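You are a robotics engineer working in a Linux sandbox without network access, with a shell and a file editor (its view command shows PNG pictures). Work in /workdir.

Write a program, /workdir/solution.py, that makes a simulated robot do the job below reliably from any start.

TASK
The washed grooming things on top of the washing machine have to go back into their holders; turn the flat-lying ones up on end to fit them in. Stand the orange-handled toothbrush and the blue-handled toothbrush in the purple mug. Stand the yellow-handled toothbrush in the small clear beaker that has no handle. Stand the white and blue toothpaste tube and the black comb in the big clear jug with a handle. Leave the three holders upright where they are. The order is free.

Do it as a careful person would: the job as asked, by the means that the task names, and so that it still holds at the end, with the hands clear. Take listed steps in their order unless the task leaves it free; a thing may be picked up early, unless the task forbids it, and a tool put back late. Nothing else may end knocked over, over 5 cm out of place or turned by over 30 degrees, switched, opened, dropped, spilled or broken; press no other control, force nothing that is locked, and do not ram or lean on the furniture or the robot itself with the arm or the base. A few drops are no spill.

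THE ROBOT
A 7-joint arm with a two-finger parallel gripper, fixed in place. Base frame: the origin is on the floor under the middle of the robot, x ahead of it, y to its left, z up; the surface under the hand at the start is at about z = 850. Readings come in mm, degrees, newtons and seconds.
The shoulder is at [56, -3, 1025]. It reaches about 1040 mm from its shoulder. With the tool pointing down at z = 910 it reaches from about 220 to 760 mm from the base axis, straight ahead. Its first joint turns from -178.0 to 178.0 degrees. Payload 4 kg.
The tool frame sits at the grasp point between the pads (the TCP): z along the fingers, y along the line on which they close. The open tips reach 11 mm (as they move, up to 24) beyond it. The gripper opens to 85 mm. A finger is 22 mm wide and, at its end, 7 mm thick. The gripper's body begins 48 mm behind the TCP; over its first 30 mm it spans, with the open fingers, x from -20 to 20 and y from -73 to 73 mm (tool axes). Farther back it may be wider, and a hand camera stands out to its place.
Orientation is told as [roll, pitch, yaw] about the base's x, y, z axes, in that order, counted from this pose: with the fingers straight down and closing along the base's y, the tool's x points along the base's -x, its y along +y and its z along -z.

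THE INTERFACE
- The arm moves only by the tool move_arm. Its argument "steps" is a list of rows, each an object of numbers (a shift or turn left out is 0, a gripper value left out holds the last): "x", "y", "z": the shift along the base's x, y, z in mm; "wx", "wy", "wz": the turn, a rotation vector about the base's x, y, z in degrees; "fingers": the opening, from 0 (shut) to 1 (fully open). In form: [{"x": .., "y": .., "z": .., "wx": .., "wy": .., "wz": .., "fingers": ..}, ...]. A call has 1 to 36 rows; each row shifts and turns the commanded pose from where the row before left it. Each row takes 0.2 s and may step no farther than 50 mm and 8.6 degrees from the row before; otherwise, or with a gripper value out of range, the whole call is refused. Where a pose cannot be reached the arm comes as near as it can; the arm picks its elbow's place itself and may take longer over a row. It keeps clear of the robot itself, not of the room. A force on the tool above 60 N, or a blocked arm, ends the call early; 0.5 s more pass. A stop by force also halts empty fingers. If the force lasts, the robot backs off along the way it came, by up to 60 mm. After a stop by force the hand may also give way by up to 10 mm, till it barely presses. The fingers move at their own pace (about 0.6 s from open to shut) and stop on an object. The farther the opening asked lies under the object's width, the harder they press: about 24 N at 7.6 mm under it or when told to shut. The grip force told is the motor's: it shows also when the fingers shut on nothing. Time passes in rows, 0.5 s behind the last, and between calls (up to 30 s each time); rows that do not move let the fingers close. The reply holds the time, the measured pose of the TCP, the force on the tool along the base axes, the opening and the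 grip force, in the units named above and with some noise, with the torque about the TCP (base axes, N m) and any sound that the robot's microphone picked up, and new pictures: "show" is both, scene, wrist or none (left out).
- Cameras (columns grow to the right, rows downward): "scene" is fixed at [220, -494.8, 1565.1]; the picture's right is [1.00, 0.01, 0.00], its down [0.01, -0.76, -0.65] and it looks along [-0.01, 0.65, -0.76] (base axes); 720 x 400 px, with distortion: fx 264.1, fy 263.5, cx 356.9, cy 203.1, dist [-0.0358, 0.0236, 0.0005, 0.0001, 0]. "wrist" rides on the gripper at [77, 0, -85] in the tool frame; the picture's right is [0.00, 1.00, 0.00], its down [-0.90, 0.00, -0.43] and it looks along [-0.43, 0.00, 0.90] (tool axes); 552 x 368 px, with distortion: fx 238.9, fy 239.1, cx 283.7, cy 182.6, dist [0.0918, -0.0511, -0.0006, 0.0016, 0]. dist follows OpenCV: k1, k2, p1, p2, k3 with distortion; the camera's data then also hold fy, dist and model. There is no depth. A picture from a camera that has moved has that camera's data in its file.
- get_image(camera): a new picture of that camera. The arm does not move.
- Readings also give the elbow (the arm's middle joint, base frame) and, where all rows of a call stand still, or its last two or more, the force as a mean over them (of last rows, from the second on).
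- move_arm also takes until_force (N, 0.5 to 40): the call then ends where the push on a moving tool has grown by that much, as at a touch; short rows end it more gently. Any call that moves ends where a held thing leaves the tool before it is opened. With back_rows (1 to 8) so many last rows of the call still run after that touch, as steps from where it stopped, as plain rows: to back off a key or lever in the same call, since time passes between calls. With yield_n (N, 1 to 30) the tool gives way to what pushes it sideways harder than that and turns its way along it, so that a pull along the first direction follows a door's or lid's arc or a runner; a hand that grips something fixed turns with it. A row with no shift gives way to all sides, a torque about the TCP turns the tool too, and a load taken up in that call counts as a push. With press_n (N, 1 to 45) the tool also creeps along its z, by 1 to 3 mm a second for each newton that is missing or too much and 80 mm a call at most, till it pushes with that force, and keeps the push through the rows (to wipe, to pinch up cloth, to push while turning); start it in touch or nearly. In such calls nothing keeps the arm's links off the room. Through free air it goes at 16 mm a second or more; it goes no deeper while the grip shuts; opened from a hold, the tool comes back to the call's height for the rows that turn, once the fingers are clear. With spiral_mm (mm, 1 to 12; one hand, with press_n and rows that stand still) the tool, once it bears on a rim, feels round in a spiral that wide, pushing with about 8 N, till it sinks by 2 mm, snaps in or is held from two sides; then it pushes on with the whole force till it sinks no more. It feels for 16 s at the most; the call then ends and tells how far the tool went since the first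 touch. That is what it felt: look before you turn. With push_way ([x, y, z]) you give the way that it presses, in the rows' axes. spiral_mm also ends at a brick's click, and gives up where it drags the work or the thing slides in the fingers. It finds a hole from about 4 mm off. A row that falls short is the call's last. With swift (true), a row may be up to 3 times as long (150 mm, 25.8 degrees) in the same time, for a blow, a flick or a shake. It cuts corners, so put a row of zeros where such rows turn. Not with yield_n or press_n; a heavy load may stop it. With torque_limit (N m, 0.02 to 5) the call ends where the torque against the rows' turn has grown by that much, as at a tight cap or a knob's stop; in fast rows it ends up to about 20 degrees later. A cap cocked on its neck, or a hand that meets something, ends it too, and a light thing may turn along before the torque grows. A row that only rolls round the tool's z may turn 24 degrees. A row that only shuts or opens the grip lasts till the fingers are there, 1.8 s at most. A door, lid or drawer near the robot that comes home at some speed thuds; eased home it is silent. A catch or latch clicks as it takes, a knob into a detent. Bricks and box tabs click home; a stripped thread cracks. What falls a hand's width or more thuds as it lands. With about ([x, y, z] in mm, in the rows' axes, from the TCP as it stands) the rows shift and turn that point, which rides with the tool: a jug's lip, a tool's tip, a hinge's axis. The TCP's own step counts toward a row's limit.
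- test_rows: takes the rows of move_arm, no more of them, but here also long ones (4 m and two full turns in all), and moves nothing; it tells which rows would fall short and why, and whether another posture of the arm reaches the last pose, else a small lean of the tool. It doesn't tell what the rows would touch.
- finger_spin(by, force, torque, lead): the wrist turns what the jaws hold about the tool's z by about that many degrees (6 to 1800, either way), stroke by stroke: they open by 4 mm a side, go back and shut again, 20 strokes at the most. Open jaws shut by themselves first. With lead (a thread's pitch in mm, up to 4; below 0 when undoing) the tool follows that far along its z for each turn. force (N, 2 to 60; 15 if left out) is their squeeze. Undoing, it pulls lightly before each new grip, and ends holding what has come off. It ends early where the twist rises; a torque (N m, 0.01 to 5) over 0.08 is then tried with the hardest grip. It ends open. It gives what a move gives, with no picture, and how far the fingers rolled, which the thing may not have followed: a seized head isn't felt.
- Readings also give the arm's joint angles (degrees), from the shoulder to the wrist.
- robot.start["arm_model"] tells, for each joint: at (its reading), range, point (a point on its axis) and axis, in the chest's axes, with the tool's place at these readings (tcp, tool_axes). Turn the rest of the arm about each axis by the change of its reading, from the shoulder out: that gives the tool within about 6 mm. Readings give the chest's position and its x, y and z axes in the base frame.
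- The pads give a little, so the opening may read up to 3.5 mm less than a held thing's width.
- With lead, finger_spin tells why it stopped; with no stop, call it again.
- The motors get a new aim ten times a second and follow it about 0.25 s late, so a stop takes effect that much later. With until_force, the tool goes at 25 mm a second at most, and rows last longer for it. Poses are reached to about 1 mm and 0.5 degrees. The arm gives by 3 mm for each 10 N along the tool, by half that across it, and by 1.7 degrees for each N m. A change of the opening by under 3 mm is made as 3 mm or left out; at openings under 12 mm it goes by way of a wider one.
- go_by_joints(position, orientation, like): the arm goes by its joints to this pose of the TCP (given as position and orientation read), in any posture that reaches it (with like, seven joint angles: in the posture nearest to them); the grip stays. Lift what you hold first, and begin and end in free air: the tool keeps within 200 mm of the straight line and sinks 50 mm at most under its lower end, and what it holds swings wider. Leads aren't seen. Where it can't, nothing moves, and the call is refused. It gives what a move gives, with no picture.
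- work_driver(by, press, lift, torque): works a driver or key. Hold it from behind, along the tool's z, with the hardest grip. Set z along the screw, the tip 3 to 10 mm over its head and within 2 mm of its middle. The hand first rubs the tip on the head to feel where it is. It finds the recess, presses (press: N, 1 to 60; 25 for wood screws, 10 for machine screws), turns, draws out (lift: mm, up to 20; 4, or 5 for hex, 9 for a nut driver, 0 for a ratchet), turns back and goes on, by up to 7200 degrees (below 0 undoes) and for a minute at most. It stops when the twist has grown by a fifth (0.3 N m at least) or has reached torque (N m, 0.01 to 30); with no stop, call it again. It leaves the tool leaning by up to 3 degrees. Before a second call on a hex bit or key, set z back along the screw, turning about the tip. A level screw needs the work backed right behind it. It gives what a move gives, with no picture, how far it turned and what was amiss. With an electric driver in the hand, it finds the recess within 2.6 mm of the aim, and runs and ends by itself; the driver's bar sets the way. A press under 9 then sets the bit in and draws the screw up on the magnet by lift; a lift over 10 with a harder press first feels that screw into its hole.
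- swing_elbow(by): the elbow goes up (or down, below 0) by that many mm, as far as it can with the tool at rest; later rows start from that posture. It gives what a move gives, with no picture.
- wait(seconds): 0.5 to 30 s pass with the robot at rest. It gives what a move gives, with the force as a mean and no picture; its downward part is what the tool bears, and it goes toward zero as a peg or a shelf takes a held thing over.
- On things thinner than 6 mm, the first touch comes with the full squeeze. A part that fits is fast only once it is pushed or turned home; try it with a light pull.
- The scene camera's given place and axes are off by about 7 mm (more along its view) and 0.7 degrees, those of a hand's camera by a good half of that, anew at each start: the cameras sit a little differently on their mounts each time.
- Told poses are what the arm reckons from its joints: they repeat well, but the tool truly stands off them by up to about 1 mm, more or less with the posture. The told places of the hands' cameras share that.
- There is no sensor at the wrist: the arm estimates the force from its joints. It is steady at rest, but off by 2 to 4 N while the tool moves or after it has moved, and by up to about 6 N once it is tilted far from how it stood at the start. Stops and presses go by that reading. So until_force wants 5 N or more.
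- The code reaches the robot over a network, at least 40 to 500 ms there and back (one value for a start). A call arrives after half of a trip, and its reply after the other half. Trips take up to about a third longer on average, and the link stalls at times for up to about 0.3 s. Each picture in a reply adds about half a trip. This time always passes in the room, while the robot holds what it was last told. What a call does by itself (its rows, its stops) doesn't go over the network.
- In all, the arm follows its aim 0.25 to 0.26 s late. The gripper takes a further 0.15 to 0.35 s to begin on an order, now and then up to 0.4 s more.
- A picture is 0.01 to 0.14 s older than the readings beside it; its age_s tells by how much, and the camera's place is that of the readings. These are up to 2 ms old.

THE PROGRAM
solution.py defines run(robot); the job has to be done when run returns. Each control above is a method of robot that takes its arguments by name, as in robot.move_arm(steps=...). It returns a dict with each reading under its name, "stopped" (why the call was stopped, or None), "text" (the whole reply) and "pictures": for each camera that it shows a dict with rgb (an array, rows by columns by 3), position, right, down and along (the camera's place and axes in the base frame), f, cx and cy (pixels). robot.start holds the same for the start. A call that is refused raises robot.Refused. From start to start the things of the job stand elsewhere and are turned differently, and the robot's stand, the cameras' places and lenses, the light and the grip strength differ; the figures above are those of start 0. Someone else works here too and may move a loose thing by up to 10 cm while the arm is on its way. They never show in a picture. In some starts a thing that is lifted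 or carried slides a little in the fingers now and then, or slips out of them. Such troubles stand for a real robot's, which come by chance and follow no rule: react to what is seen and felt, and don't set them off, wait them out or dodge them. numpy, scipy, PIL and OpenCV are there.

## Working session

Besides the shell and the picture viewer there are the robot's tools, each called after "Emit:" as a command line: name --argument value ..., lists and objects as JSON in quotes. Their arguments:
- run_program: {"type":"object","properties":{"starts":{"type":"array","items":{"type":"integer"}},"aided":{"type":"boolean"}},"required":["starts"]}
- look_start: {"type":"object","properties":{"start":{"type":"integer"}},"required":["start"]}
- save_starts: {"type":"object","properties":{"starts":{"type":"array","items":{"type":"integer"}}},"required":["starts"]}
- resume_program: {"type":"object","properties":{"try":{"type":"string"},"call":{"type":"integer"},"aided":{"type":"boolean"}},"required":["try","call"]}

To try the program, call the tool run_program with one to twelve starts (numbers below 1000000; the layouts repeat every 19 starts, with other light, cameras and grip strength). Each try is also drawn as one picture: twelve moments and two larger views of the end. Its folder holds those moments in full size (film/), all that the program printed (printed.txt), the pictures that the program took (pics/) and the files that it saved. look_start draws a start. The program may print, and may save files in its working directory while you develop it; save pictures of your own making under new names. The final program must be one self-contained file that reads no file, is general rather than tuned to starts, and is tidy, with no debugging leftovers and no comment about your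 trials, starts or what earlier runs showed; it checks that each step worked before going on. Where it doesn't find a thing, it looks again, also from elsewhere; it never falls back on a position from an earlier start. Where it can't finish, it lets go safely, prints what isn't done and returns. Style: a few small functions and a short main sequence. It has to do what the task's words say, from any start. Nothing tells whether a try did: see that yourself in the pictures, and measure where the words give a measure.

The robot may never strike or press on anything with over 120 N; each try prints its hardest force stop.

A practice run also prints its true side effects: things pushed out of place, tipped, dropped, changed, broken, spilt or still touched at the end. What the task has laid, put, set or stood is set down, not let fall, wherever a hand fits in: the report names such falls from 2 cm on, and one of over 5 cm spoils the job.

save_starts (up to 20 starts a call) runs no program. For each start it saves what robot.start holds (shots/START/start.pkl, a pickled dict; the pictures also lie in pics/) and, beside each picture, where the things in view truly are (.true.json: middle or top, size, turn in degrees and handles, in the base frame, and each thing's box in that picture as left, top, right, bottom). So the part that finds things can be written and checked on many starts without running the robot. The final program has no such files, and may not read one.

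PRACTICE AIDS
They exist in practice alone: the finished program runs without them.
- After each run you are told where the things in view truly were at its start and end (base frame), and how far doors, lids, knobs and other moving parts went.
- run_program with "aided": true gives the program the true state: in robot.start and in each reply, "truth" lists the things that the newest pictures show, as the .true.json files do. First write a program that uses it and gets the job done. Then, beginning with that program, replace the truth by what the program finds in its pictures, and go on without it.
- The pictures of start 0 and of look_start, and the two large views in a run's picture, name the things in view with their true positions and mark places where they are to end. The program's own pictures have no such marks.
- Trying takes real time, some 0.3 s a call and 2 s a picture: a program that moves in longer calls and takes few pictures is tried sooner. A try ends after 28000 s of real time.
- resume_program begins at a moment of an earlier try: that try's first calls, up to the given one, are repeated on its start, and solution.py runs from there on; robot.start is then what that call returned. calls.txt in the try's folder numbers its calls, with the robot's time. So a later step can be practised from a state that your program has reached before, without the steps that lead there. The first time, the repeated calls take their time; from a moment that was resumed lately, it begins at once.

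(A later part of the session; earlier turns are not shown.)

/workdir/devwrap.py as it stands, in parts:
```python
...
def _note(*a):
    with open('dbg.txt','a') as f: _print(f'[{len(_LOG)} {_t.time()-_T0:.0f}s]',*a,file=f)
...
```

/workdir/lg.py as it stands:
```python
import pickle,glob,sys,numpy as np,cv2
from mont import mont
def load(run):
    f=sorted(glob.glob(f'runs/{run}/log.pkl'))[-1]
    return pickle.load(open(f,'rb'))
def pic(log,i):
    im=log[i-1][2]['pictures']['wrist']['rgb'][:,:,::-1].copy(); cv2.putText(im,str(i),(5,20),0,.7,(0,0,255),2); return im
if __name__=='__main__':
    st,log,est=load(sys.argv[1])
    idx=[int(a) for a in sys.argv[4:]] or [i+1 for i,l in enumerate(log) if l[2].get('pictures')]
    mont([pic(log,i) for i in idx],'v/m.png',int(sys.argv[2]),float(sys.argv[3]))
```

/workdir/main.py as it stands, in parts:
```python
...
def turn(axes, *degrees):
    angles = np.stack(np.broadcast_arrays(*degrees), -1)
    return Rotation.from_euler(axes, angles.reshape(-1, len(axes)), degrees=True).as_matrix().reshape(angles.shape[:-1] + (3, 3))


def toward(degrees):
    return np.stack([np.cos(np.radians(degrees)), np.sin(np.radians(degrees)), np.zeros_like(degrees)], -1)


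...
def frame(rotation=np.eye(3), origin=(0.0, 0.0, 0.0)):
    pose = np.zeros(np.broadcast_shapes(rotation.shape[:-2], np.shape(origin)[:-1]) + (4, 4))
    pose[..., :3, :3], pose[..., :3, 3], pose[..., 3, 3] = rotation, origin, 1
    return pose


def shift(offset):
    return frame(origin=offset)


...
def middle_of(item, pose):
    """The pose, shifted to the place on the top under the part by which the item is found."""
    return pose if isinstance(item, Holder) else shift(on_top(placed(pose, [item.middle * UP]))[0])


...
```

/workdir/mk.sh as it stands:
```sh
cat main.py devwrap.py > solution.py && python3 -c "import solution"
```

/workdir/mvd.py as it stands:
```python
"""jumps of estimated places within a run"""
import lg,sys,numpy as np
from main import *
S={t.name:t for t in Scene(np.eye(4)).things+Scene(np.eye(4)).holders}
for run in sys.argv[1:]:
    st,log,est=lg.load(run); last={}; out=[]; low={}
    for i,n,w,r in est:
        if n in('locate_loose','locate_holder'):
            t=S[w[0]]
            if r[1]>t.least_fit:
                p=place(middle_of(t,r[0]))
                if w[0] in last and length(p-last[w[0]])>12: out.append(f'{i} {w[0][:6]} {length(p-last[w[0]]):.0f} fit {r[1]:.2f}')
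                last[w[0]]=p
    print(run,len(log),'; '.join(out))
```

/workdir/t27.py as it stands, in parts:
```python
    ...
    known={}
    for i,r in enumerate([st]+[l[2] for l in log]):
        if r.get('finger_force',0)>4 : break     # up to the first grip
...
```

```bash
cd /workdir && sed -i 's/\[l\[2\] for l in log\]/[l[-1] if isinstance(l,tuple) else l for l in log]/g' t27.py && python3 t27.py 2>&1 | cut -c1-200
```

```text
  later runs/009_start4 70 comb [456.0, 304.0, 852.0] [454.0, 304.0, 893.0] tcp [499.0, 258.0, 917.1]
  later runs/009_start6 103 comb [396.0, 265.0, 852.0] [396.0, 265.0, 893.0] tcp [442.3, 218.8, 917.3]
  later runs/009_start7 74 comb [383.0, 503.0, 852.0] [384.0, 502.0, 893.0] tcp [418.4, 457.6, 916.9]
  later runs/010_start1 44 toothbrush [356.0, 295.0, 856.0] [358.0, 274.0, 856.0] tcp [404.9, 331.1, 1133.4]
  later runs/013_start11 408 comb [233.0, 374.0, 852.0] [234.0, 374.0, 893.0] tcp [185.6, 321.9, 915.5]
  later runs/014_start11 72 comb [233.0, 374.0, 852.0] [232.0, 374.0, 893.0] tcp [271.4, 414.5, 916.4]
  later runs/014_start12 72 comb [343.0, 539.0, 852.0] [345.0, 539.0, 893.0] tcp [328.1, 479.3, 917.1]
  later runs/014_start14 72 comb [451.0, 297.0, 852.0] [451.0, 297.0, 893.0] tcp [504.4, 276.8, 917.0]
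  later runs/014_start15 74 comb [398.0, 365.0, 852.0] [398.0, 364.0, 893.0] tcp [351.6, 416.7, 916.3]
  later runs/014_start9 72 comb [422.0, 379.0, 852.0] [423.0, 377.0, 893.0] tcp [374.4, 348.2, 917.0]
  later runs/015_start16 44 comb [480.0, 278.0, 852.0] [651.0, 195.0, 852.0] tcp [425.3, 364.8, 1133.5]
  later runs/015_start17 164 comb [443.0, 283.0, 852.0] [442.0, 284.0, 893.0] tcp [478.4, 226.8, 916.5]
  later runs/015_start19 76 comb [574.0, -10.0, 852.0] [573.0, -9.0, 893.0] tcp [543.2, -68.7, 917.2]
  later runs/015_start20 106 comb [368.0, 476.0, 852.0] [368.0, 476.0, 893.0] tcp [330.8, 423.8, 917.2]
  later runs/020_start16 8 toothbrush [286.0, 295.0, 856.0] [523.0, 96.0, 856.0] tcp [432.2, 387.2, 1136.5]
  later runs/021_start17 54 comb [443.0, 283.0, 852.0] [399.0, 219.0, 852.0] tcp [449.4, 366.4, 1139.9]
  later runs/021_start17 54 toothbrush [356.0, 224.0, 856.0] [322.0, 192.0, 856.0] tcp [449.4, 366.4, 1139.9]
  later runs/021_start17 185 comb [399.0, 219.0, 852.0] [399.0, 219.0, 893.0] tcp [445.2, 169.1, 916.7]
  later runs/021_start24 180 comb [318.0, 495.0, 852.0] [317.0, 494.0, 893.0] tcp [289.4, 539.5, 916.1]
  later runs/021_start26 164 comb [384.0, 502.0, 852.0] [384.0, 503.0, 893.0] tcp [420.8, 456.6, 916.9]
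  later runs/021_start27 44 toothbrush [321.0, 260.0, 856.0] [504.0, 89.0, 856.0] tcp [494.3, 294.2, 1132.2]
  later runs/021_start27 175 comb [400.0, 346.0, 852.0] [399.0, 346.0, 893.0] tcp [447.9, 299.1, 916.9]
  later runs/021_start27 287 measuring jug [601.0, 366.0, 913.0] [627.0, 366.0, 913.0] tcp [508.6, 355.8, 920.3]
  later runs/021_start28 188 comb [422.0, 379.0, 852.0] [420.0, 383.0, 893.0] tcp [365.7, 354.7, 917.1]
  later runs/021_start28 357 measuring jug [586.0, 344.0, 913.0] [606.0, 345.0, 913.0] tcp [469.6, 343.6, 1127.9]
  later runs/021_start29 44 toothbrush [321.0, 260.0, 856.0] [422.0, 39.0, 856.0] tcp [488.7, 195.4, 1132.0]
  later runs/021_start29 129 toothbrush [422.0, 39.0, 856.0] [492.0, 88.0, 856.0] tcp [479.0, 217.9, 1118.1]
  later runs/021_start29 170 comb [396.0, 268.0, 852.0] [396.0, 268.0, 893.0] tcp [445.8, 237.2, 917.1]
  later runs/021_start29 200 toothbrush [492.0, 88.0, 856.0] [399.0, 27.0, 856.0] tcp [394.8, 88.9, 884.7]
  later runs/021_start29 205 toothbrush [399.0, 27.0, 856.0] [425.0, 362.0, 856.0] tcp [456.3, 325.0, 875.5]
  later runs/022_start20 75 comb [368.0, 476.0, 852.0] [368.0, 476.0, 893.0] tcp [330.2, 423.9, 917.6]
  later runs/023_start17 100 toothbrush [356.0, 224.0, 856.0] [593.0, 101.0, 856.0] tcp [553.8, 117.8, 1106.9]
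  later runs/023_start26 50 rinsing beaker [474.0, 347.0, 893.0] [452.0, 365.0, 893.0] tcp [588.4, 235.3, 1143.0]
  later runs/023_start27 127 toothbrush [321.0, 260.0, 856.0] [496.0, 98.0, 856.0] tcp [565.1, 334.5, 1134.6]
  later runs/023_start28 93 comb [422.0, 379.0, 852.0] [466.0, 326.0, 852.0] tcp [293.7, 475.3, 875.7]
  later runs/023_start29 88 measuring jug [590.0, 242.0, 913.0] [612.0, 260.0, 913.0] tcp [457.8, 122.0, 1049.7]
```

```bash
cd /workdir && cat > dev_move.py <<'EOF'


# ---- practice only: a wrong belief about where a thing is, as if it had been moved
_rng = np.random.default_rng()
_done = set()
def _nudge(item):
    if item.name not in _done:
        _done.add(item.name)
        d = _rng.uniform(40, 100) * toward(np.float64(_rng.uniform(0, 360)))
        mid = middle_of(item, item.pose)
        item.pose = shift(d) @ mid @ frame(turn("z", _rng.uniform(-30, 30))) @ np.linalg.inv(mid) @ item.pose
        _note('NUDGE', item.name, d)
_come, _line = come_over, line_up
def come_over(arm, scene, thing):
    _nudge(thing)
    return _come(arm, scene, thing)
def line_up(arm, scene, thing):
    if _rng.random() < 0.5: _nudge(thing.holder)
    return _line(arm, scene, thing)
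EOF
cat main.py dev_move.py devwrap.py > solution.py; python3 -c "import solution"
```

```text
(no output)
```

Emit:
run_program --starts '[35,2,7]' --aided true

```text
start 35: the program ran to its end; ended at 732 s after 318 calls; force stops 0; side effects: none; picture: runs/029_start35/film.png
truly, at the start (base frame, mm): toothbrush middle [418.0, 106.0, 856.0], turned 68.0 degrees; purple tooth mug middle [573.0, 501.0, 894.0], turned -130.0 degrees; toothbrush middle [487.0, 164.0, 856.0], turned 68.0 degrees; mint paste tube middle [195.0, 549.0, 929.0], turned -127.0 degrees; measuring jug middle [622.0, 348.0, 913.0], turned 1.0 degrees; comb middle [480.0, 278.0, 852.0], turned 157.0 degrees; toothbrush middle [286.0, 295.0, 856.0], turned 68.0 degrees; rinsing beaker middle [94.0, 459.0, 893.0], turned 58.0 degrees; mouthwash bottle cap middle [566.0, -99.0, 1051.0], turned -45.0 degrees; mouthwash bottle middle [566.0, -99.0, 974.0], turned -45.0 degrees; cold cream jar lid middle [651.0, -28.0, 939.0], turned -35.0 degrees; cold cream jar middle [651.0, -28.0, 916.0], turned -35.0 degrees
truly, at the end (base frame, mm): toothbrush middle [600.0, 506.0, 938.0], turned 34.0 degrees; purple tooth mug middle [573.0, 501.0, 894.0], turned -130.0 degrees; toothbrush middle [598.0, 491.0, 937.0], turned -4.0 degrees; mint paste tube middle [659.0, 346.0, 933.0], turned 86.0 degrees; measuring jug middle [622.0, 348.0, 913.0], turned 1.0 degrees; comb middle [640.0, 348.0, 933.0], turned -3.0 degrees; toothbrush middle [118.0, 464.0, 939.0], turned 19.0 degrees; rinsing beaker middle [94.0, 459.0, 893.0], turned 59.0 degrees; hair wax jar lid middle [438.0, 580.0, 883.0], turned -45.0 degrees
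truly, parts that move: washing machine soap drawer slides from 0 (shut) to 160 (open) mm: 0 at the start, 0 to 0 on the way, 0 at the end; washer tap lever turns from 0 (shut) to 90 (open) degrees: 90 at the start, 90 to 90 on the way, 90 at the end; ultrasonic cleaner lid turns from 0 (shut) to 100 (open) degrees: -0 at the start, -0 to -0 on the way, -0 at the end; washing machine programme dial turns from 0 (shut) to 300 (open) degrees: 0 at the start, 0 to 0 on the way, 0 at the end; hand soap bottle pump slides from 0 (shut) to 13 (open) mm: -0 at the start, -0 to -0 on the way, -0 at the end; washing machine power button slides from 0 (shut) to 3 (open) mm: -0 at the start, -0 to -0 on the way, -0 at the end; washing machine start button slides from 0 (shut) to 3 (open) mm: -0 at the start, -0 to -0 on the way, -0 at the end

start 2: the program ran to its end; ended at 567 s after 256 calls; force stops 0; side effects: none; picture: runs/029_start2/film.png
truly, at the start (base frame, mm): toothbrush middle [454.0, 71.0, 856.0], turned 67.0 degrees; purple tooth mug middle [559.0, 422.0, 894.0], turned -159.0 degrees; toothbrush middle [523.0, 128.0, 856.0], turned 67.0 degrees; mint paste tube middle [325.0, 542.0, 929.0], turned -174.0 degrees; measuring jug middle [696.0, 267.0, 913.0], turned -46.0 degrees; comb middle [565.0, 188.0, 852.0], turned -49.0 degrees; toothbrush middle [321.0, 260.0, 856.0], turned 67.0 degrees; rinsing beaker middle [250.0, 469.0, 893.0], turned 116.0 degrees
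truly, at the end (base frame, mm): toothbrush middle [582.0, 430.0, 940.0], turned -33.0 degrees; purple tooth mug middle [559.0, 422.0, 894.0], turned -159.0 degrees; toothbrush middle [585.0, 414.0, 937.0], turned 3.0 degrees; mint paste tube middle [715.0, 263.0, 933.0], turned 148.0 degrees; measuring jug middle [696.0, 267.0, 913.0], turned -46.0 degrees; comb middle [701.0, 249.0, 933.0], turned -118.0 degrees; toothbrush middle [276.0, 472.0, 939.0], turned 26.0 degrees; rinsing beaker middle [250.0, 469.0, 893.0], turned 116.0 degrees; hair wax jar lid middle [474.0, 544.0, 883.0], turned -45.0 degrees
truly, parts that move: washing machine soap drawer slides from 0 (shut) to 160 (open) mm: 0 at the start, 0 to 0 on the way, 0 at the end; washer tap lever turns from 0 (shut) to 90 (open) degrees: 90 at the start, 90 to 90 on the way, 90 at the end; ultrasonic cleaner lid turns from 0 (shut) to 100 (open) degrees: -0 at the start, -0 to -0 on the way, -0 at the end; ultrasonic cleaner start button slides from 0 (shut) to 3 (open) mm: -0 at the start, -0 to -0 on the way, -0 at the end; washing machine programme dial turns from 0 (shut) to 300 (open) degrees: 0 at the start, 0 to 0 on the way, 0 at the end; hand soap bottle pump slides from 0 (shut) to 13 (open) mm: -0 at the start, -0 to -0 on the way, -0 at the end

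start 7: the program ran to its end; ended at 564 s after 258 calls; force stops 0; side effects: none; picture: runs/029_start7/film.png
truly, at the start (base frame, mm): toothbrush middle [454.0, 71.0, 856.0], turned 68.0 degrees; purple tooth mug middle [561.0, 439.0, 894.0], turned 157.0 degrees; toothbrush middle [523.0, 129.0, 856.0], turned 68.0 degrees; mint paste tube middle [220.0, 451.0, 929.0], turned -121.0 degrees; measuring jug middle [617.0, 278.0, 913.0], turned -106.0 degrees; comb middle [383.0, 503.0, 852.0], turned -53.0 degrees; toothbrush middle [321.0, 260.0, 856.0], turned 68.0 degrees; rinsing beaker middle [474.0, 347.0, 893.0], turned 157.0 degrees; washing machine programme dial middle [222.0, 166.0, 760.0], turned to 0.0 degrees (shut 0.0, open 300.0); hair wax jar lid middle [474.0, 545.0, 883.0], turned -45.0 degrees
truly, at the end (base frame, mm): toothbrush middle [585.0, 425.0, 938.0], turned -7.0 degrees; purple tooth mug middle [561.0, 438.0, 894.0], turned 158.0 degrees; toothbrush middle [587.0, 439.0, 937.0], turned -5.0 degrees; mint paste tube middle [611.0, 261.0, 933.0], turned 159.0 degrees; measuring jug middle [617.0, 278.0, 913.0], turned -106.0 degrees; comb middle [607.0, 246.0, 934.0], turned 71.0 degrees; toothbrush middle [498.0, 338.0, 939.0], turned -6.0 degrees; rinsing beaker middle [475.0, 347.0, 893.0], turned 157.0 degrees; hair wax jar lid middle [474.0, 545.0, 883.0], turned -45.0 degrees
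truly, parts that move: washing machine programme dial turns from 0 (shut) to 300 (open) degrees: 0 at the start, 0 to 0 on the way, 0 at the end; washing machine soap drawer slides from 0 (shut) to 160 (open) mm: 0 at the start, 0 to 0 on the way, 0 at the end; washer tap lever turns from 0 (shut) to 90 (open) degrees: 90 at the start, 90 to 90 on the way, 90 at the end; ultrasonic cleaner lid turns from 0 (shut) to 100 (open) degrees: -0 at the start, -0 to -0 on the way, -0 at the end; hand soap bottle pump slides from 0 (shut) to 13 (open) mm: -0 at the start, -0 to -0 on the way, -0 at the end
```

```bash
cd /workdir; for s in 35 2 7; do grep -h "NUDGE\|still \|Setback" runs/029_start$s/dbg.txt | cut -c1-70 | tr '\n' ';'; echo; done; sh mk.sh
```

```text
[43 173s] NUDGE toothpaste tube [-18.1 -86.7   0. ];[66 241s] NUDGE jug [59.8 37.1  0. ];[68 257s] still jug 0.08;[102 421s] NUDGE comb [-56.8 -28.8   0. ];[125 514s] still jug 0.30;[137 566s] NUDGE blue toothbrush [-29.4 -35.4   0. ];[156 614s] NUDGE mug [-42.2   8.8   0. ];[158 626s] still mug 0.19;[191 761s] NUDGE orange toothbrush [11.7 76.2  0. ];[212 819s] still mug 0.94;[224 857s] NUDGE yellow toothbrush [ 37.7 -35.4   0. ];[243 900s] NUDGE beaker [50.9 27.4  0. ];[245 910s] still beaker -0.01;
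[33 111s] NUDGE toothpaste tube [ 91.4 -23.    0. ];[58 199s] still jug 0.61;[70 252s] NUDGE comb [-77.9 -11.2   0. ];[92 326s] still jug 0.58;[104 386s] NUDGE blue toothbrush [ 16.7 -50.4   0. ];[123 434s] NUDGE mug [-77.3 -25.1   0. ];[125 446s] still mug 0.31;[158 569s] NUDGE orange toothbrush [-34.4  22.1   0. ];[179 623s] still mug 1.05;[191 665s] NUDGE yellow toothbrush [-43.2  -0.2   0. ];[214 744s] still beaker 0.47;
[37 138s] NUDGE toothpaste tube [36.4 45.4  0. ];[60 204s] still jug 0.36;[72 257s] NUDGE comb [ 44.9 -17.2   0. ];[96 356s] still jug 0.26;[108 416s] NUDGE blue toothbrush [ 39.1 -31.7   0. ];[127 463s] NUDGE mug [ 38.6 -53.3   0. ];[129 474s] still mug 0.22;[162 604s] NUDGE orange toothbrush [81.5 52.7  0. ];[183 658s] still mug 1.07;[195 701s] NUDGE yellow toothbrush [ 25.5 -62.1   0. ];[216 754s] still beaker 0.41;
```

Emit:
run_program --starts '[36,37,38,39,40,41,42,43,44,45,46,47]'

```text
start 36: the program ran to its end; ended at 532 s after 217 calls; force stops 0; side effects: none; picture: runs/030_start36/film.png
truly, at the start (base frame, mm): toothbrush middle [489.0, 35.0, 856.0], turned 67.0 degrees; purple tooth mug middle [577.0, 414.0, 894.0], turned -39.0 degrees; toothbrush middle [558.0, 93.0, 856.0], turned 67.0 degrees; mint paste tube middle [380.0, 551.0, 929.0], turned -130.0 degrees; measuring jug middle [670.0, 187.0, 913.0], turned -177.0 degrees; comb middle [443.0, 283.0, 852.0], turned 122.0 degrees; toothbrush middle [357.0, 224.0, 856.0], turned 67.0 degrees; rinsing beaker middle [290.0, 499.0, 893.0], turned 74.0 degrees
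truly, at the end (base frame, mm): toothbrush middle [597.0, 399.0, 940.0], turned -5.0 degrees; purple tooth mug middle [577.0, 414.0, 894.0], turned -39.0 degrees; toothbrush middle [602.0, 409.0, 937.0], turned -5.0 degrees; mint paste tube middle [654.0, 202.0, 933.0], turned 151.0 degrees; measuring jug middle [670.0, 187.0, 913.0], turned -177.0 degrees; comb middle [645.0, 187.0, 933.0], turned 60.0 degrees; toothbrush middle [315.0, 502.0, 939.0], turned 20.0 degrees; rinsing beaker middle [290.0, 499.0, 893.0], turned 74.0 degrees; hair wax jar lid middle [509.0, 509.0, 883.0], turned -45.0 degrees
truly, parts that move: washing machine soap drawer slides from 0 (shut) to 160 (open) mm: 0 at the start, 0 to 0 on the way, 0 at the end; washer tap lever turns from 0 (shut) to 90 (open) degrees: 90 at the start, 90 to 90 on the way, 90 at the end; hand soap bottle pump slides from 0 (shut) to 13 (open) mm: -0 at the start, -0 to -0 on the way, -0 at the end; washing machine programme dial turns from 0 (shut) to 300 (open) degrees: 0 at the start, 0 to 0 on the way, 0 at the end; ultrasonic cleaner lid turns from 0 (shut) to 100 (open) degrees: -0 at the start, -0 to -0 on the way, -0 at the end

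start 37: the program ran to its end; ended at 586 s after 261 calls; force stops 0; side effects: none; picture: runs/030_start37/film.png
truly, at the start (base frame, mm): toothbrush middle [524.0, 71.0, 856.0], turned 68.0 degrees; purple tooth mug middle [703.0, 469.0, 894.0], turned -39.0 degrees; toothbrush middle [593.0, 129.0, 856.0], turned 68.0 degrees; mint paste tube middle [437.0, 545.0, 929.0], turned -43.0 degrees; measuring jug middle [724.0, 306.0, 913.0], turned 40.0 degrees; comb middle [369.0, 220.0, 852.0], turned -47.0 degrees; toothbrush middle [392.0, 260.0, 856.0], turned 68.0 degrees; rinsing beaker middle [591.0, 398.0, 893.0], turned 79.0 degrees; mouthwash bottle cap middle [672.0, -134.0, 1051.0], turned -45.0 degrees; mouthwash bottle middle [672.0, -134.0, 974.0], turned -45.0 degrees; cold cream jar lid middle [757.0, -63.0, 939.0], turned -35.0 degrees
truly, at the end (base frame, mm): toothbrush middle [695.0, 476.0, 947.0], turned 12.0 degrees; purple tooth mug middle [703.0, 469.0, 894.0], turned -39.0 degrees; toothbrush middle [719.0, 462.0, 947.0], turned -6.0 degrees; mint paste tube middle [757.0, 317.0, 933.0], turned -80.0 degrees; measuring jug middle [724.0, 306.0, 913.0], turned 40.0 degrees; comb middle [739.0, 318.0, 933.0], turned 180.0 degrees; toothbrush middle [615.0, 389.0, 939.0], turned -11.0 degrees; rinsing beaker middle [591.0, 397.0, 893.0], turned 79.0 degrees
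truly, parts that move: washing machine start button slides from 0 (shut) to 3 (open) mm: -0 at the start, -0 to -0 on the way, -0 at the end; washing machine soap drawer slides from 0 (shut) to 160 (open) mm: 0 at the start, 0 to 0 on the way, 0 at the end; washing machine programme dial turns from 0 (shut) to 300 (open) degrees: 0 at the start, 0 to 0 on the way, 0 at the end; washer tap lever turns from 0 (shut) to 90 (open) degrees: 90 at the start, 90 to 90 on the way, 90 at the end; ultrasonic cleaner lid turns from 0 (shut) to 100 (open) degrees: -0 at the start, -0 to -0 on the way, -0 at the end; hand soap bottle pump slides from 0 (shut) to 13 (open) mm: -0 at the start, -0 to -0 on the way, -0 at the end
[86] Setback: the fingers missed it.

start 38: the program ran to its end; ended at 551 s after 222 calls; force stops 0; side effects: none; picture: runs/030_start38/film.png
truly, at the start (base frame, mm): toothbrush middle [421.0, -221.0, 856.0], turned 22.0 degrees; purple tooth mug middle [679.0, -16.0, 894.0], turned -98.0 degrees; toothbrush middle [510.0, -229.0, 856.0], turned 22.0 degrees; mint paste tube middle [506.0, 224.0, 929.0], turned -176.0 degrees; measuring jug middle [638.0, -225.0, 913.0], turned -167.0 degrees; comb middle [574.0, -10.0, 852.0], turned 63.0 degrees; toothbrush middle [461.0, 6.0, 856.0], turned 22.0 degrees; rinsing beaker middle [732.0, 201.0, 893.0], turned 142.0 degrees; mouthwash bottle cap middle [380.0, -470.0, 1051.0], turned -90.0 degrees; mouthwash bottle middle [380.0, -470.0, 974.0], turned -90.0 degrees; cold cream jar lid middle [490.0, -480.0, 939.0], turned -80.0 degrees; cold cream jar middle [490.0, -480.0, 916.0], turned -80.0 degrees
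truly, at the end (base frame, mm): toothbrush middle [699.0, -33.0, 937.0], turned -45.0 degrees; purple tooth mug middle [679.0, -16.0, 894.0], turned -99.0 degrees; toothbrush middle [685.0, -45.0, 945.0], turned -80.0 degrees; mint paste tube middle [627.0, -227.0, 933.0], turned 113.0 degrees; measuring jug middle [638.0, -225.0, 913.0], turned -167.0 degrees; comb middle [611.0, -234.0, 933.0], turned -158.0 degrees; toothbrush middle [753.0, 187.0, 939.0], turned -20.0 degrees; rinsing beaker middle [732.0, 201.0, 893.0], turned 142.0 degrees
truly, parts that move: washing machine soap drawer slides from 0 (shut) to 160 (open) mm: 0 at the start, 0 to 0 on the way, 0 at the end; washing machine programme dial turns from 0 (shut) to 300 (open) degrees: 0 at the start, 0 to 0 on the way, 0 at the end; washer tap lever turns from 0 (shut) to 90 (open) degrees: 90 at the start, 90 to 90 on the way, 90 at the end; ultrasonic cleaner lid turns from 0 (shut) to 100 (open) degrees: -0 at the start, -0 to -0 on the way, -0 at the end; hand soap bottle pump slides from 0 (shut) to 13 (open) mm: -0 at the start, -0 to -0 on the way, -0 at the end; tumble dryer water tank slides from 0 (shut) to 200 (open) mm: 0 at the start, 0 to 0 on the way, 0 at the end; ultrasonic cleaner start button slides from 0 (shut) to 3 (open) mm: -0 at the start, -0 to -0 on the way, -0 at the end

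start 39: the program ran to its end; ended at 470 s after 215 calls; force stops 0; side effects: none; picture: runs/030_start39/film.png
truly, at the start (base frame, mm): toothbrush middle [489.0, 106.0, 856.0], turned 67.0 degrees; purple tooth mug middle [580.0, 502.0, 894.0], turned -138.0 degrees; toothbrush middle [558.0, 164.0, 856.0], turned 67.0 degrees; mint paste tube middle [477.0, 692.0, 929.0], turned 123.0 degrees; measuring jug middle [692.0, 274.0, 913.0], turned 27.0 degrees; comb middle [368.0, 476.0, 852.0], turned 54.0 degrees; toothbrush middle [357.0, 295.0, 856.0], turned 67.0 degrees; rinsing beaker middle [265.0, 494.0, 893.0], turned -139.0 degrees; mouthwash bottle cap middle [636.0, -99.0, 1051.0], turned -45.0 degrees
truly, at the end (base frame, mm): toothbrush middle [605.0, 491.0, 942.0], turned 2.0 degrees; purple tooth mug middle [579.0, 502.0, 894.0], turned -138.0 degrees; toothbrush middle [605.0, 501.0, 937.0], turned 5.0 degrees; mint paste tube middle [722.0, 279.0, 933.0], turned 78.0 degrees; measuring jug middle [692.0, 274.0, 913.0], turned 27.0 degrees; comb middle [705.0, 289.0, 933.0], turned 166.0 degrees; toothbrush middle [291.0, 498.0, 939.0], turned 23.0 degrees; rinsing beaker middle [265.0, 494.0, 893.0], turned -139.0 degrees
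truly, parts that move: washing machine soap drawer slides from 0 (shut) to 160 (open) mm: 0 at the start, 0 to 0 on the way, 0 at the end; washing machine programme dial turns from 0 (shut) to 300 (open) degrees: 0 at the start, 0 to 0 on the way, 0 at the end; washer tap lever turns from 0 (shut) to 90 (open) degrees: 90 at the start, 90 to 90 on the way, 90 at the end; ultrasonic cleaner lid turns from 0 (shut) to 100 (open) degrees: -0 at the start, -0 to -0 on the way, -0 at the end; ultrasonic cleaner start button slides from 0 (shut) to 3 (open) mm: -0 at the start, -0 to -0 on the way, -0 at the end; hand soap bottle pump slides from 0 (shut) to 13 (open) mm: -0 at the start, -0 to -0 on the way, -0 at the end; tumble dryer water tank slides from 0 (shut) to 200 (open) mm: 0 at the start, 0 to 0 on the way, 0 at the end

start 40: the program ran to its end; ended at 513 s after 219 calls; force stops 0; side effects: none; picture: runs/030_start40/film.png
truly, at the start (base frame, mm): toothbrush middle [454.0, 71.0, 856.0], turned 68.0 degrees; purple tooth mug middle [559.0, 422.0, 894.0], turned -159.0 degrees; toothbrush middle [523.0, 129.0, 856.0], turned 68.0 degrees; mint paste tube middle [324.0, 542.0, 929.0], turned -174.0 degrees; measuring jug middle [696.0, 267.0, 913.0], turned -46.0 degrees; comb middle [565.0, 188.0, 852.0], turned -49.0 degrees; toothbrush middle [321.0, 260.0, 856.0], turned 68.0 degrees; rinsing beaker middle [249.0, 469.0, 893.0], turned 116.0 degrees; mouthwash bottle cap middle [601.0, -134.0, 1051.0], turned -45.0 degrees; mouthwash bottle middle [601.0, -134.0, 974.0], turned -45.0 degrees; cold cream jar lid middle [686.0, -63.0, 939.0], turned -35.0 degrees; cold cream jar middle [686.0, -63.0, 916.0], turned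 -35.0 degrees
truly, at the end (base frame, mm): toothbrush middle [582.0, 431.0, 940.0], turned -26.0 degrees; purple tooth mug middle [559.0, 423.0, 894.0], turned -159.0 degrees; toothbrush middle [585.0, 416.0, 937.0], turned 3.0 degrees; mint paste tube middle [714.0, 254.0, 933.0], turned 154.0 degrees; measuring jug middle [696.0, 267.0, 913.0], turned -46.0 degrees; comb middle [709.0, 239.0, 933.0], turned -117.0 degrees; toothbrush middle [275.0, 470.0, 939.0], turned 11.0 degrees; rinsing beaker middle [250.0, 469.0, 893.0], turned 116.0 degrees; hair wax jar lid middle [474.0, 545.0, 883.0], turned -45.0 degrees
truly, parts that move: washer tap lever turns from 0 (shut) to 90 (open) degrees: 90 at the start, 90 to 90 on the way, 90 at the end; ultrasonic cleaner lid turns from 0 (shut) to 100 (open) degrees: -0 at the start, -0 to -0 on the way, -0 at the end; washing machine programme dial turns from 0 (shut) to 300 (open) degrees: 0 at the start, 0 to 0 on the way, 0 at the end; washing machine soap drawer slides from 0 (shut) to 160 (open) mm: 0 at the start, 0 to 0 on the way, 0 at the end; hand soap bottle pump slides from 0 (shut) to 13 (open) mm: -0 at the start, -0 to -0 on the way, -0 at the end; ultrasonic cleaner start button slides from 0 (shut) to 3 (open) mm: -0 at the start, -0 to -0 on the way, -0 at the end

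start 41: the program ran to its end; ended at 633 s after 236 calls; force stops 0; side effects: none; picture: runs/030_start41/film.png
truly, at the start (base frame, mm): toothbrush middle [489.0, 35.0, 856.0], turned 68.0 degrees; purple tooth mug middle [558.0, 347.0, 894.0], turned 98.0 degrees; toothbrush middle [558.0, 93.0, 856.0], turned 68.0 degrees; mint paste tube middle [425.0, 514.0, 929.0], turned -33.0 degrees; measuring jug middle [662.0, 155.0, 913.0], turned 74.0 degrees; comb middle [474.0, 305.0, 852.0], turned -45.0 degrees; toothbrush middle [356.0, 224.0, 856.0], turned 68.0 degrees; rinsing beaker middle [294.0, 461.0, 893.0], turned 16.0 degrees; mouthwash bottle cap middle [636.0, -169.0, 1051.0], turned -45.0 degrees; mouthwash bottle middle [636.0, -169.0, 974.0], turned -45.0 degrees; cold cream jar lid middle [721.0, -99.0, 939.0], turned -35.0 degrees; cold cream jar middle [721.0, -99.0, 916.0], turned -35.0 degrees
truly, at the end (base frame, mm): toothbrush middle [585.0, 344.0, 938.0], turned 12.0 degrees; purple tooth mug middle [558.0, 348.0, 894.0], turned 98.0 degrees; toothbrush middle [578.0, 331.0, 937.0], turned -27.0 degrees; mint paste tube middle [672.0, 187.0, 933.0], turned -35.0 degrees; measuring jug middle [662.0, 155.0, 913.0], turned 74.0 degrees; comb middle [661.0, 174.0, 933.0], turned -127.0 degrees; toothbrush middle [319.0, 461.0, 939.0], turned -2.0 degrees; rinsing beaker middle [294.0, 461.0, 893.0], turned 16.0 degrees; hair wax jar lid middle [509.0, 509.0, 883.0], turned -45.0 degrees
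truly, parts that move: washing machine start button slides from 0 (shut) to 3 (open) mm: -0 at the start, -0 to -0 on the way, -0 at the end; washer tap lever turns from 0 (shut) to 90 (open) degrees: 90 at the start, 90 to 90 on the way, 90 at the end; ultrasonic cleaner lid turns from 0 (shut) to 100 (open) degrees: -0 at the start, -0 to -0 on the way, -0 at the end; ultrasonic cleaner start button slides from 0 (shut) to 3 (open) mm: -0 at the start, -0 to -0 on the way, -0 at the end; washing machine programme dial turns from 0 (shut) to 300 (open) degrees: 0 at the start, 0 to 0 on the way, 0 at the end; washing machine soap drawer slides from 0 (shut) to 160 (open) mm: 0 at the start, 0 to 0 on the way, 0 at the end; hand soap bottle pump slides from 0 (shut) to 13 (open) mm: -0 at the start, -0 to -0 on the way, -0 at the end

start 42: the program ran to its end; ended at 514 s after 222 calls; force stops 0; side effects: none; picture: runs/030_start42/film.png
truly, at the start (base frame, mm): toothbrush middle [524.0, 71.0, 856.0], turned 68.0 degrees; purple tooth mug middle [488.0, 616.0, 894.0], turned 173.0 degrees; toothbrush middle [593.0, 129.0, 856.0], turned 68.0 degrees; mint paste tube middle [366.0, 533.0, 929.0], turned 160.0 degrees; measuring jug middle [663.0, 346.0, 913.0], turned -132.0 degrees; comb middle [456.0, 305.0, 852.0], turned 135.0 degrees; toothbrush middle [392.0, 260.0, 856.0], turned 68.0 degrees; rinsing beaker middle [218.0, 405.0, 893.0], turned 114.0 degrees; mouthwash bottle cap middle [672.0, -134.0, 1051.0], turned -45.0 degrees; mouthwash bottle middle [672.0, -134.0, 974.0], turned -45.0 degrees; washing machine programme dial middle [292.0, 166.0, 760.0], turned to 0.0 degrees (shut 0.0, open 300.0)
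truly, at the end (base frame, mm): toothbrush middle [513.0, 606.0, 940.0], turned 8.0 degrees; purple tooth mug middle [489.0, 616.0, 894.0], turned 173.0 degrees; toothbrush middle [514.0, 619.0, 937.0], turned 11.0 degrees; mint paste tube middle [659.0, 335.0, 933.0], turned 147.0 degrees; measuring jug middle [663.0, 346.0, 913.0], turned -132.0 degrees; comb middle [638.0, 326.0, 933.0], turned -121.0 degrees; toothbrush middle [243.0, 401.0, 939.0], turned -12.0 degrees; rinsing beaker middle [218.0, 405.0, 893.0], turned 114.0 degrees
truly, parts that move: washing machine programme dial turns from 0 (shut) to 300 (open) degrees: 0 at the start, 0 to 0 on the way, 0 at the end; washing machine power button slides from 0 (shut) to 3 (open) mm: -0 at the start, -0 to -0 on the way, -0 at the end; washing machine soap drawer slides from 0 (shut) to 160 (open) mm: 0 at the start, 0 to 0 on the way, 0 at the end; hand soap bottle pump slides from 0 (shut) to 13 (open) mm: -0 at the start, -0 to -0 on the way, -0 at the end; washer tap lever turns from 0 (shut) to 90 (open) degrees: 90 at the start, 90 to 90 on the way, 90 at the end; ultrasonic cleaner lid turns from 0 (shut) to 100 (open) degrees: -0 at the start, -0 to -0 on the way, -0 at the end; basin tap lever turns from 0 (shut) to 28 (open) degrees: -0 at the start, -0 to -0 on the way, -0 at the end

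start 43: the program ran to its end; ended at 552 s after 254 calls; force stops 0; side effects: none; picture: runs/030_start43/film.png
truly, at the start (base frame, mm): toothbrush middle [454.0, 71.0, 856.0], turned 68.0 degrees; purple tooth mug middle [363.0, 339.0, 894.0], turned 144.0 degrees; toothbrush middle [523.0, 129.0, 856.0], turned 68.0 degrees; mint paste tube middle [553.0, 521.0, 929.0], turned 60.0 degrees; measuring jug middle [618.0, 349.0, 913.0], turned 148.0 degrees; comb middle [318.0, 495.0, 852.0], turned 121.0 degrees; toothbrush middle [321.0, 260.0, 856.0], turned 68.0 degrees; rinsing beaker middle [218.0, 463.0, 893.0], turned 52.0 degrees; washing machine programme dial middle [222.0, 166.0, 760.0], turned to 0.0 degrees (shut 0.0, open 300.0); hair wax jar lid middle [474.0, 545.0, 883.0], turned -45.0 degrees
truly, at the end (base frame, mm): toothbrush middle [369.0, 312.0, 942.0], turned -53.0 degrees; purple tooth mug middle [363.0, 339.0, 894.0], turned 144.0 degrees; toothbrush middle [378.0, 318.0, 937.0], turned -54.0 degrees; mint paste tube middle [608.0, 358.0, 933.0], turned 60.0 degrees; measuring jug middle [618.0, 349.0, 913.0], turned 148.0 degrees; comb middle [593.0, 368.0, 933.0], turned 151.0 degrees; toothbrush middle [243.0, 463.0, 939.0], turned -1.0 degrees; rinsing beaker middle [218.0, 463.0, 893.0], turned 52.0 degrees; hair wax jar lid middle [474.0, 545.0, 883.0], turned -45.0 degrees
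truly, parts that move: washing machine programme dial turns from 0 (shut) to 300 (open) degrees: 0 at the start, 0 to 0 on the way, 0 at the end; washing machine soap drawer slides from 0 (shut) to 160 (open) mm: 0 at the start, 0 to 0 on the way, 0 at the end; washer tap lever turns from 0 (shut) to 90 (open) degrees: 90 at the start, 90 to 90 on the way, 90 at the end; hand soap bottle pump slides from 0 (shut) to 13 (open) mm: -0 at the start, -0 to -0 on the way, -0 at the end; ultrasonic cleaner lid turns from 0 (shut) to 100 (open) degrees: -0 at the start, -0 to -0 on the way, -0 at the end
[45] Setback: the fingers missed it.

start 44: the program ran to its end; ended at 516 s after 211 calls; force stops 0; side effects: none; picture: runs/030_start44/film.png
truly, at the start (base frame, mm): toothbrush middle [454.0, 71.0, 856.0], turned 68.0 degrees; purple tooth mug middle [560.0, 491.0, 894.0], turned -52.0 degrees; toothbrush middle [523.0, 129.0, 856.0], turned 68.0 degrees; mint paste tube middle [288.0, 533.0, 929.0], turned -61.0 degrees; measuring jug middle [744.0, 287.0, 913.0], turned -49.0 degrees; comb middle [396.0, 265.0, 852.0], turned 136.0 degrees; toothbrush middle [321.0, 260.0, 856.0], turned 68.0 degrees; rinsing beaker middle [338.0, 591.0, 893.0], turned 136.0 degrees; mouthwash bottle cap middle [601.0, -134.0, 1051.0], turned -45.0 degrees; mouthwash bottle middle [601.0, -134.0, 974.0], turned -45.0 degrees; cold cream jar lid middle [686.0, -63.0, 939.0], turned -35.0 degrees
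truly, at the end (base frame, mm): toothbrush middle [581.0, 480.0, 940.0], turned -1.0 degrees; purple tooth mug middle [560.0, 491.0, 894.0], turned -52.0 degrees; toothbrush middle [585.0, 490.0, 937.0], turned 2.0 degrees; mint paste tube middle [768.0, 266.0, 933.0], turned -107.0 degrees; measuring jug middle [744.0, 287.0, 913.0], turned -49.0 degrees; comb middle [752.0, 271.0, 933.0], turned 162.0 degrees; toothbrush middle [363.0, 596.0, 939.0], turned 12.0 degrees; rinsing beaker middle [339.0, 591.0, 893.0], turned 136.0 degrees; hair wax jar lid middle [474.0, 545.0, 883.0], turned -45.0 degrees
truly, parts that move: washer tap lever turns from 0 (shut) to 90 (open) degrees: 90 at the start, 90 to 90 on the way, 90 at the end; hand soap bottle pump slides from 0 (shut) to 13 (open) mm: -0 at the start, -0 to -0 on the way, -0 at the end; ultrasonic cleaner lid turns from 0 (shut) to 100 (open) degrees: -0 at the start, -0 to -0 on the way, -0 at the end; washing machine soap drawer slides from 0 (shut) to 160 (open) mm: 0 at the start, 0 to 0 on the way, 0 at the end; basin tap lever turns from 0 (shut) to 28 (open) degrees: -0 at the start, -0 to -0 on the way, -0 at the end

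start 45: the program ran to its end; ended at 485 s after 217 calls; force stops 0; side effects: none; picture: runs/030_start45/film.png
truly, at the start (base frame, mm): toothbrush middle [454.0, 71.0, 856.0], turned 68.0 degrees; purple tooth mug middle [561.0, 439.0, 894.0], turned 157.0 degrees; toothbrush middle [523.0, 129.0, 856.0], turned 68.0 degrees; mint paste tube middle [220.0, 451.0, 929.0], turned -121.0 degrees; measuring jug middle [617.0, 278.0, 913.0], turned -106.0 degrees; comb middle [383.0, 503.0, 852.0], turned -53.0 degrees; toothbrush middle [321.0, 260.0, 856.0], turned 68.0 degrees; rinsing beaker middle [474.0, 347.0, 893.0], turned 157.0 degrees; washing machine programme dial middle [222.0, 166.0, 760.0], turned to 0.0 degrees (shut 0.0, open 300.0); washing machine soap drawer middle [164.0, 370.0, 747.0], slid to 0.0 (shut 0.0, open 160.0); hair wax jar lid middle [474.0, 545.0, 883.0], turned -45.0 degrees
truly, at the end (base frame, mm): toothbrush middle [582.0, 420.0, 942.0], turned -30.0 degrees; purple tooth mug middle [561.0, 439.0, 894.0], turned 157.0 degrees; toothbrush middle [586.0, 432.0, 937.0], turned -5.0 degrees; mint paste tube middle [620.0, 271.0, 933.0], turned 158.0 degrees; measuring jug middle [617.0, 278.0, 913.0], turned -106.0 degrees; comb middle [614.0, 256.0, 933.0], turned 69.0 degrees; toothbrush middle [498.0, 338.0, 939.0], turned -5.0 degrees; rinsing beaker middle [475.0, 347.0, 893.0], turned 157.0 degrees; hair wax jar lid middle [474.0, 545.0, 883.0], turned -45.0 degrees
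truly, parts that move: washing machine programme dial turns from 0 (shut) to 300 (open) degrees: 0 at the start, 0 to 0 on the way, 0 at the end; washing machine soap drawer slides from 0 (shut) to 160 (open) mm: 0 at the start, 0 to 0 on the way, 0 at the end; washer tap lever turns from 0 (shut) to 90 (open) degrees: 90 at the start, 90 to 90 on the way, 90 at the end; hand soap bottle pump slides from 0 (shut) to 13 (open) mm: -0 at the start, -0 to -0 on the way, -0 at the end; washing machine power button slides from 0 (shut) to 3 (open) mm: -0 at the start, -0 to -0 on the way, -0 at the end; ultrasonic cleaner lid turns from 0 (shut) to 100 (open) degrees: -0 at the start, -0 to -0 on the way, -0 at the end

start 46: the program ran to its end; ended at 514 s after 234 calls; force stops 0; side effects: none; picture: runs/030_start46/film.png
truly, at the start (base frame, mm): toothbrush middle [454.0, 71.0, 856.0], turned 67.0 degrees; purple tooth mug middle [478.0, 434.0, 894.0], turned -143.0 degrees; toothbrush middle [523.0, 128.0, 856.0], turned 67.0 degrees; mint paste tube middle [566.0, 533.0, 929.0], turned -177.0 degrees; measuring jug middle [601.0, 366.0, 913.0], turned -109.0 degrees; comb middle [400.0, 346.0, 852.0], turned 137.0 degrees; toothbrush middle [321.0, 260.0, 856.0], turned 67.0 degrees; rinsing beaker middle [286.0, 505.0, 893.0], turned 39.0 degrees; washing machine soap drawer middle [164.0, 369.0, 747.0], slid to 0.0 (shut 0.0, open 160.0)
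truly, at the end (base frame, mm): toothbrush middle [503.0, 444.0, 939.0], turned 16.0 degrees; purple tooth mug middle [478.0, 434.0, 894.0], turned -143.0 degrees; toothbrush middle [504.0, 431.0, 937.0], turned 1.0 degrees; mint paste tube middle [604.0, 337.0, 933.0], turned 81.0 degrees; measuring jug middle [601.0, 366.0, 913.0], turned -109.0 degrees; comb middle [587.0, 349.0, 933.0], turned 168.0 degrees; toothbrush middle [312.0, 506.0, 939.0], turned 21.0 degrees; rinsing beaker middle [286.0, 505.0, 893.0], turned 39.0 degrees; hair wax jar lid middle [474.0, 544.0, 883.0], turned -45.0 degrees
truly, parts that move: washing machine soap drawer slides from 0 (shut) to 160 (open) mm: 0 at the start, 0 to 0 on the way, 0 at the end; washer tap lever turns from 0 (shut) to 90 (open) degrees: 90 at the start, 90 to 90 on the way, 90 at the end; hand soap bottle pump slides from 0 (shut) to 13 (open) mm: -0 at the start, -0 to -0 on the way, -0 at the end; ultrasonic cleaner lid turns from 0 (shut) to 100 (open) degrees: -0 at the start, -0 to -0 on the way, -0 at the end; washing machine programme dial turns from 0 (shut) to 300 (open) degrees: 0 at the start, 0 to 0 on the way, 0 at the end

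start 47: the program ran to its end; ended at 482 s after 215 calls; force stops 0; side effects: none; picture: runs/030_start47/film.png
truly, at the start (base frame, mm): toothbrush middle [418.0, 106.0, 856.0], turned 67.0 degrees; purple tooth mug middle [565.0, 538.0, 894.0], turned 43.0 degrees; toothbrush middle [487.0, 164.0, 856.0], turned 67.0 degrees; mint paste tube middle [286.0, 490.0, 929.0], turned -162.0 degrees; measuring jug middle [586.0, 343.0, 913.0], turned 112.0 degrees; comb middle [422.0, 379.0, 852.0], turned -151.0 degrees; toothbrush middle [286.0, 295.0, 856.0], turned 67.0 degrees; rinsing beaker middle [132.0, 438.0, 893.0], turned 2.0 degrees; washing machine programme dial middle [186.0, 201.0, 760.0], turned to 0.0 degrees (shut 0.0, open 300.0); hair wax jar lid middle [438.0, 580.0, 883.0], turned -45.0 degrees
truly, at the end (base frame, mm): toothbrush middle [588.0, 551.0, 939.0], turned 19.0 degrees; purple tooth mug middle [565.0, 538.0, 894.0], turned 42.0 degrees; toothbrush middle [591.0, 538.0, 937.0], turned 8.0 degrees; mint paste tube middle [581.0, 368.0, 933.0], turned 172.0 degrees; measuring jug middle [586.0, 343.0, 913.0], turned 112.0 degrees; comb middle [577.0, 352.0, 933.0], turned 83.0 degrees; toothbrush middle [157.0, 441.0, 939.0], turned 20.0 degrees; rinsing beaker middle [132.0, 438.0, 893.0], turned 2.0 degrees; hair wax jar lid middle [438.0, 580.0, 883.0], turned -45.0 degrees
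truly, parts that move: washing machine programme dial turns from 0 (shut) to 300 (open) degrees: 0 at the start, 0 to 0 on the way, 0 at the end; washing machine soap drawer slides from 0 (shut) to 160 (open) mm: 0 at the start, 0 to 0 on the way, 0 at the end; washer tap lever turns from 0 (shut) to 90 (open) degrees: 90 at the start, 90 to 90 on the way, 90 at the end; hand soap bottle pump slides from 0 (shut) to 13 (open) mm: -0 at the start, -0 to -0 on the way, -0 at the end; ultrasonic cleaner lid turns from 0 (shut) to 100 (open) degrees: -0 at the start, -0 to -0 on the way, -0 at the end
```

```bash
cd /workdir; sed -n '/^\[7[6-9] /,/^\[88 /p' runs/030_start37/dbg.txt | sed 's/j \[[^]]*\]//' | cut -c1-170; echo; sed -n '/^\[3[3-9] /,/^\[47 /p' runs/030_start43/dbg.txt | sed 's/j \[[^]]*\]//'| cut -c1-170; python3 mvd.py 030_start{36,37,38,39,40,41,42,43,44,45,46,47}
```

```text
[76 326s]    move_arm 4 t 179.5 [414.9 170.3 925.6 -47.6  40.1]  F [0.5, -1.7, 4.4] w 54.3 f 0.0  
[77 329s] locate_loose comb <[425.2 161.1 852.5] z-az 133 lean 90 x-az 127> 0.60 (0.5s)
[77 329s] plan_grip comb hand [416.1 170.9 876.1 -47.   40. ] held [ 97.2   0.  112.3] open 54 (0.5s)
[78 331s]    move_arm 1 t 182.3 [416.  170.5 921.5 -47.1  39.8]  F [0.9, -0.1, 4.4] w 54.3 f 0.1  
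[79 333s]    move_arm 8 t 184.5 [415.9 170.7 890.  -47.   40.1]  F [0.6, -1.4, 5.5] w 54.3 f 0.1  
[80 337s]    move_arm 12 t 187.2 [415.8 171.1 875.9 -47.1  40.1]  F [0.9, 0.6, 5.0] w 54.3 f 0.2 stopped in row 10: the force on the tool changed by as much as was asked;
[81 338s]    wait 0 t 188.3 [415.8 171.1 876.  -47.   40.1]  F [0.9, 0.8, 5.0] w 54.3 f 0.0  
[82 340s]    move_arm 1 t 189.1 [415.9 171.  879.9 -47.1  40. ]  F [0.5, 0.6, 4.4] w 54.3 f 0.1  
[83 341s]    move_arm 1 t 190.5 [416.3 171.  880.1 -47.   39.9]  F [0.5, 0.8, 6.6] w 0.0 f 29.4  
[84 343s]    wait 0 t 191.6 [416.2 170.9 880.1 -47.   39.9]  F [0.6, 1.1, 6.9] w 0.0 f 30.1  
[85 345s]    move_arm 1 t 192.6 [415.4 170.9 880.5 -47.   39.9]  F [-0.3, -0.1, 5.3] w 16.0 f 0.2  
[86 347s]    move_arm 3 t 193.8 [431.2 153.6 907.3 -47.1  39.9]  F [-0.1, 1.6, 3.5] w 16.0 f 0.0  
[86 347s] PRINT Setback: the fingers missed it.
[87 349s]    move_arm 9 t 196.2 [ 431.5  154.4 1120.2  -47.1   39.9]  F [0.2, 0.6, 2.9] w 16.0 f 0.1  
[88 351s]    move_arm 1 t 197.8 [ 431.4  154.4 1119.9  -47.1   39.9]  F [0.2, 0.7, 2.9] w 85.1 f 0.0  

[33 114s] locate_holder beaker <[221.4 461.7 850. ] z-az 0 lean 0 x-az 0> 0.39 (0.3s)
[33 121s] locate_loose blue toothbrush <[460.4 198.9 856. ] z-az -44 lean 90 x-az -45> 0.90 (6.8s)
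[33 126s] locate_loose orange toothbrush <[392.7 141.5 856. ] z-az -45 lean 90 x-az -56> 0.91 (5.2s)
[33 130s] locate_loose yellow toothbrush <[258.4 330.2 856. ] z-az -45 lean 90 x-az -135> 0.74 (4.1s)
[33 138s] locate_loose comb <[358.5 429.2 852.5] z-az 121 lean 90 x-az 113> 0.64 (8.0s)
[33 176s] locate_loose toothpaste tube <[552.7 523.1 850. ] z-az 0 lean 0 x-az 149> 0.51 (37.5s)
[33 176s] PRINT Putting the toothpaste tube in the jug.
[33 178s] plan_grip toothpaste tube hand [542.3 526.2 985.1 -16.2 -65. ] held [117.8  -0.   66.9] open 78 (2.0s)
[34 198s]    move_arm 18 t 88.5 [ 542.7  526.6 1088.7  -16.6  -64.9]  F [-0.9, 1.5, -0.6] w 85.3 f 0.1  
[35 199s]    move_arm 1 t 89.6 [ 542.2  527.  1088.2  -16.5  -64.9]  F [-0.9, 1.6, -0.5] w 78.3 f 0.1  
[36 200s]    move_arm 3 t 90.8 [ 542.1  526.6 1035.5  -15.9  -65. ]  F [-1.2, 0.3, -1.3] w 78.3 f 0.2  
[37 205s] locate_loose toothpaste tube <[552.9 521.2 850. ] z-az 0 lean 0 x-az 155> 0.46 (2.5s)
[37 207s] plan_grip toothpaste tube hand [542.4 524.  985.1 -14.8 -65. ] held [117.8   0.   66.9] open 78 (2.1s)
[38 209s]    move_arm 1 t 93.9 [ 542.3  523.9 1030.1  -14.9  -65.4]  F [-1.4, 1.2, 0.1] w 78.3 f 0.0  
[39 213s]    move_arm 12 t 96.9 [542.6 523.4 984.2 -14.9 -64.9]  F [-1.7, 2.0, 0.2] w 78.0 f 0.1  
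[40 215s]    move_arm 1 t 98.2 [542.6 523.7 984.7 -14.5 -64.9]  F [-1.1, 1.5, -0.8] w 45.2 f 0.3  
[41 217s]    wait 0 t 99.2 [542.6 523.7 984.6 -14.5 -64.9]  F [-1.2, 1.8, -1.2] w 45.2 f 0.2  
[42 219s]    move_arm 1 t 100.5 [542.6 523.7 984.7 -14.4 -64.9]  F [-1.1, 1.7, -0.9] w 43.2 f 2.4  
[43 221s]    wait 0 t 101.6 [542.5 523.9 984.8 -14.4 -64.9]  F [-1.4, 1.8, -1.0] w 51.6 f 1.0  
[44 223s]    move_arm 1 t 102.5 [542.5 523.8 984.8 -14.4 -64.9]  F [-1.1, 1.7, -0.9] w 67.9 f 0.0  
[45 224s]    move_arm 3 t 103.7 [511.8 531.7 999.5 -14.4 -64.9]  F [-1.7, -0.1, -2.1] w 67.9 f 0.1  
[45 224s] PRINT Setback: the fingers missed it.
[46 227s]    move_arm 7 t 105.6 [ 512.4  531.3 1147.4  -14.5  -64.9]  F [-0.3, 1.3, -1.6] w 67.9 f 0.0  
[47 228s]    move_arm 1 t 106.8 [ 511.8  531.2 1147.9  -14.4  -64.9]  F [-0.6, 0.8, -1.4] w 85.3 f 0.0  
030_start36 217 
030_start37 261 
030_start38 222 
030_start39 215 33 beaker 362 fit 0.30
030_start40 219 
030_start41 236 123 blue t 173 fit 0.91
030_start42 222 
030_start43 254 
030_start44 211 
030_start45 217 
030_start46 234 
030_start47 215 
```

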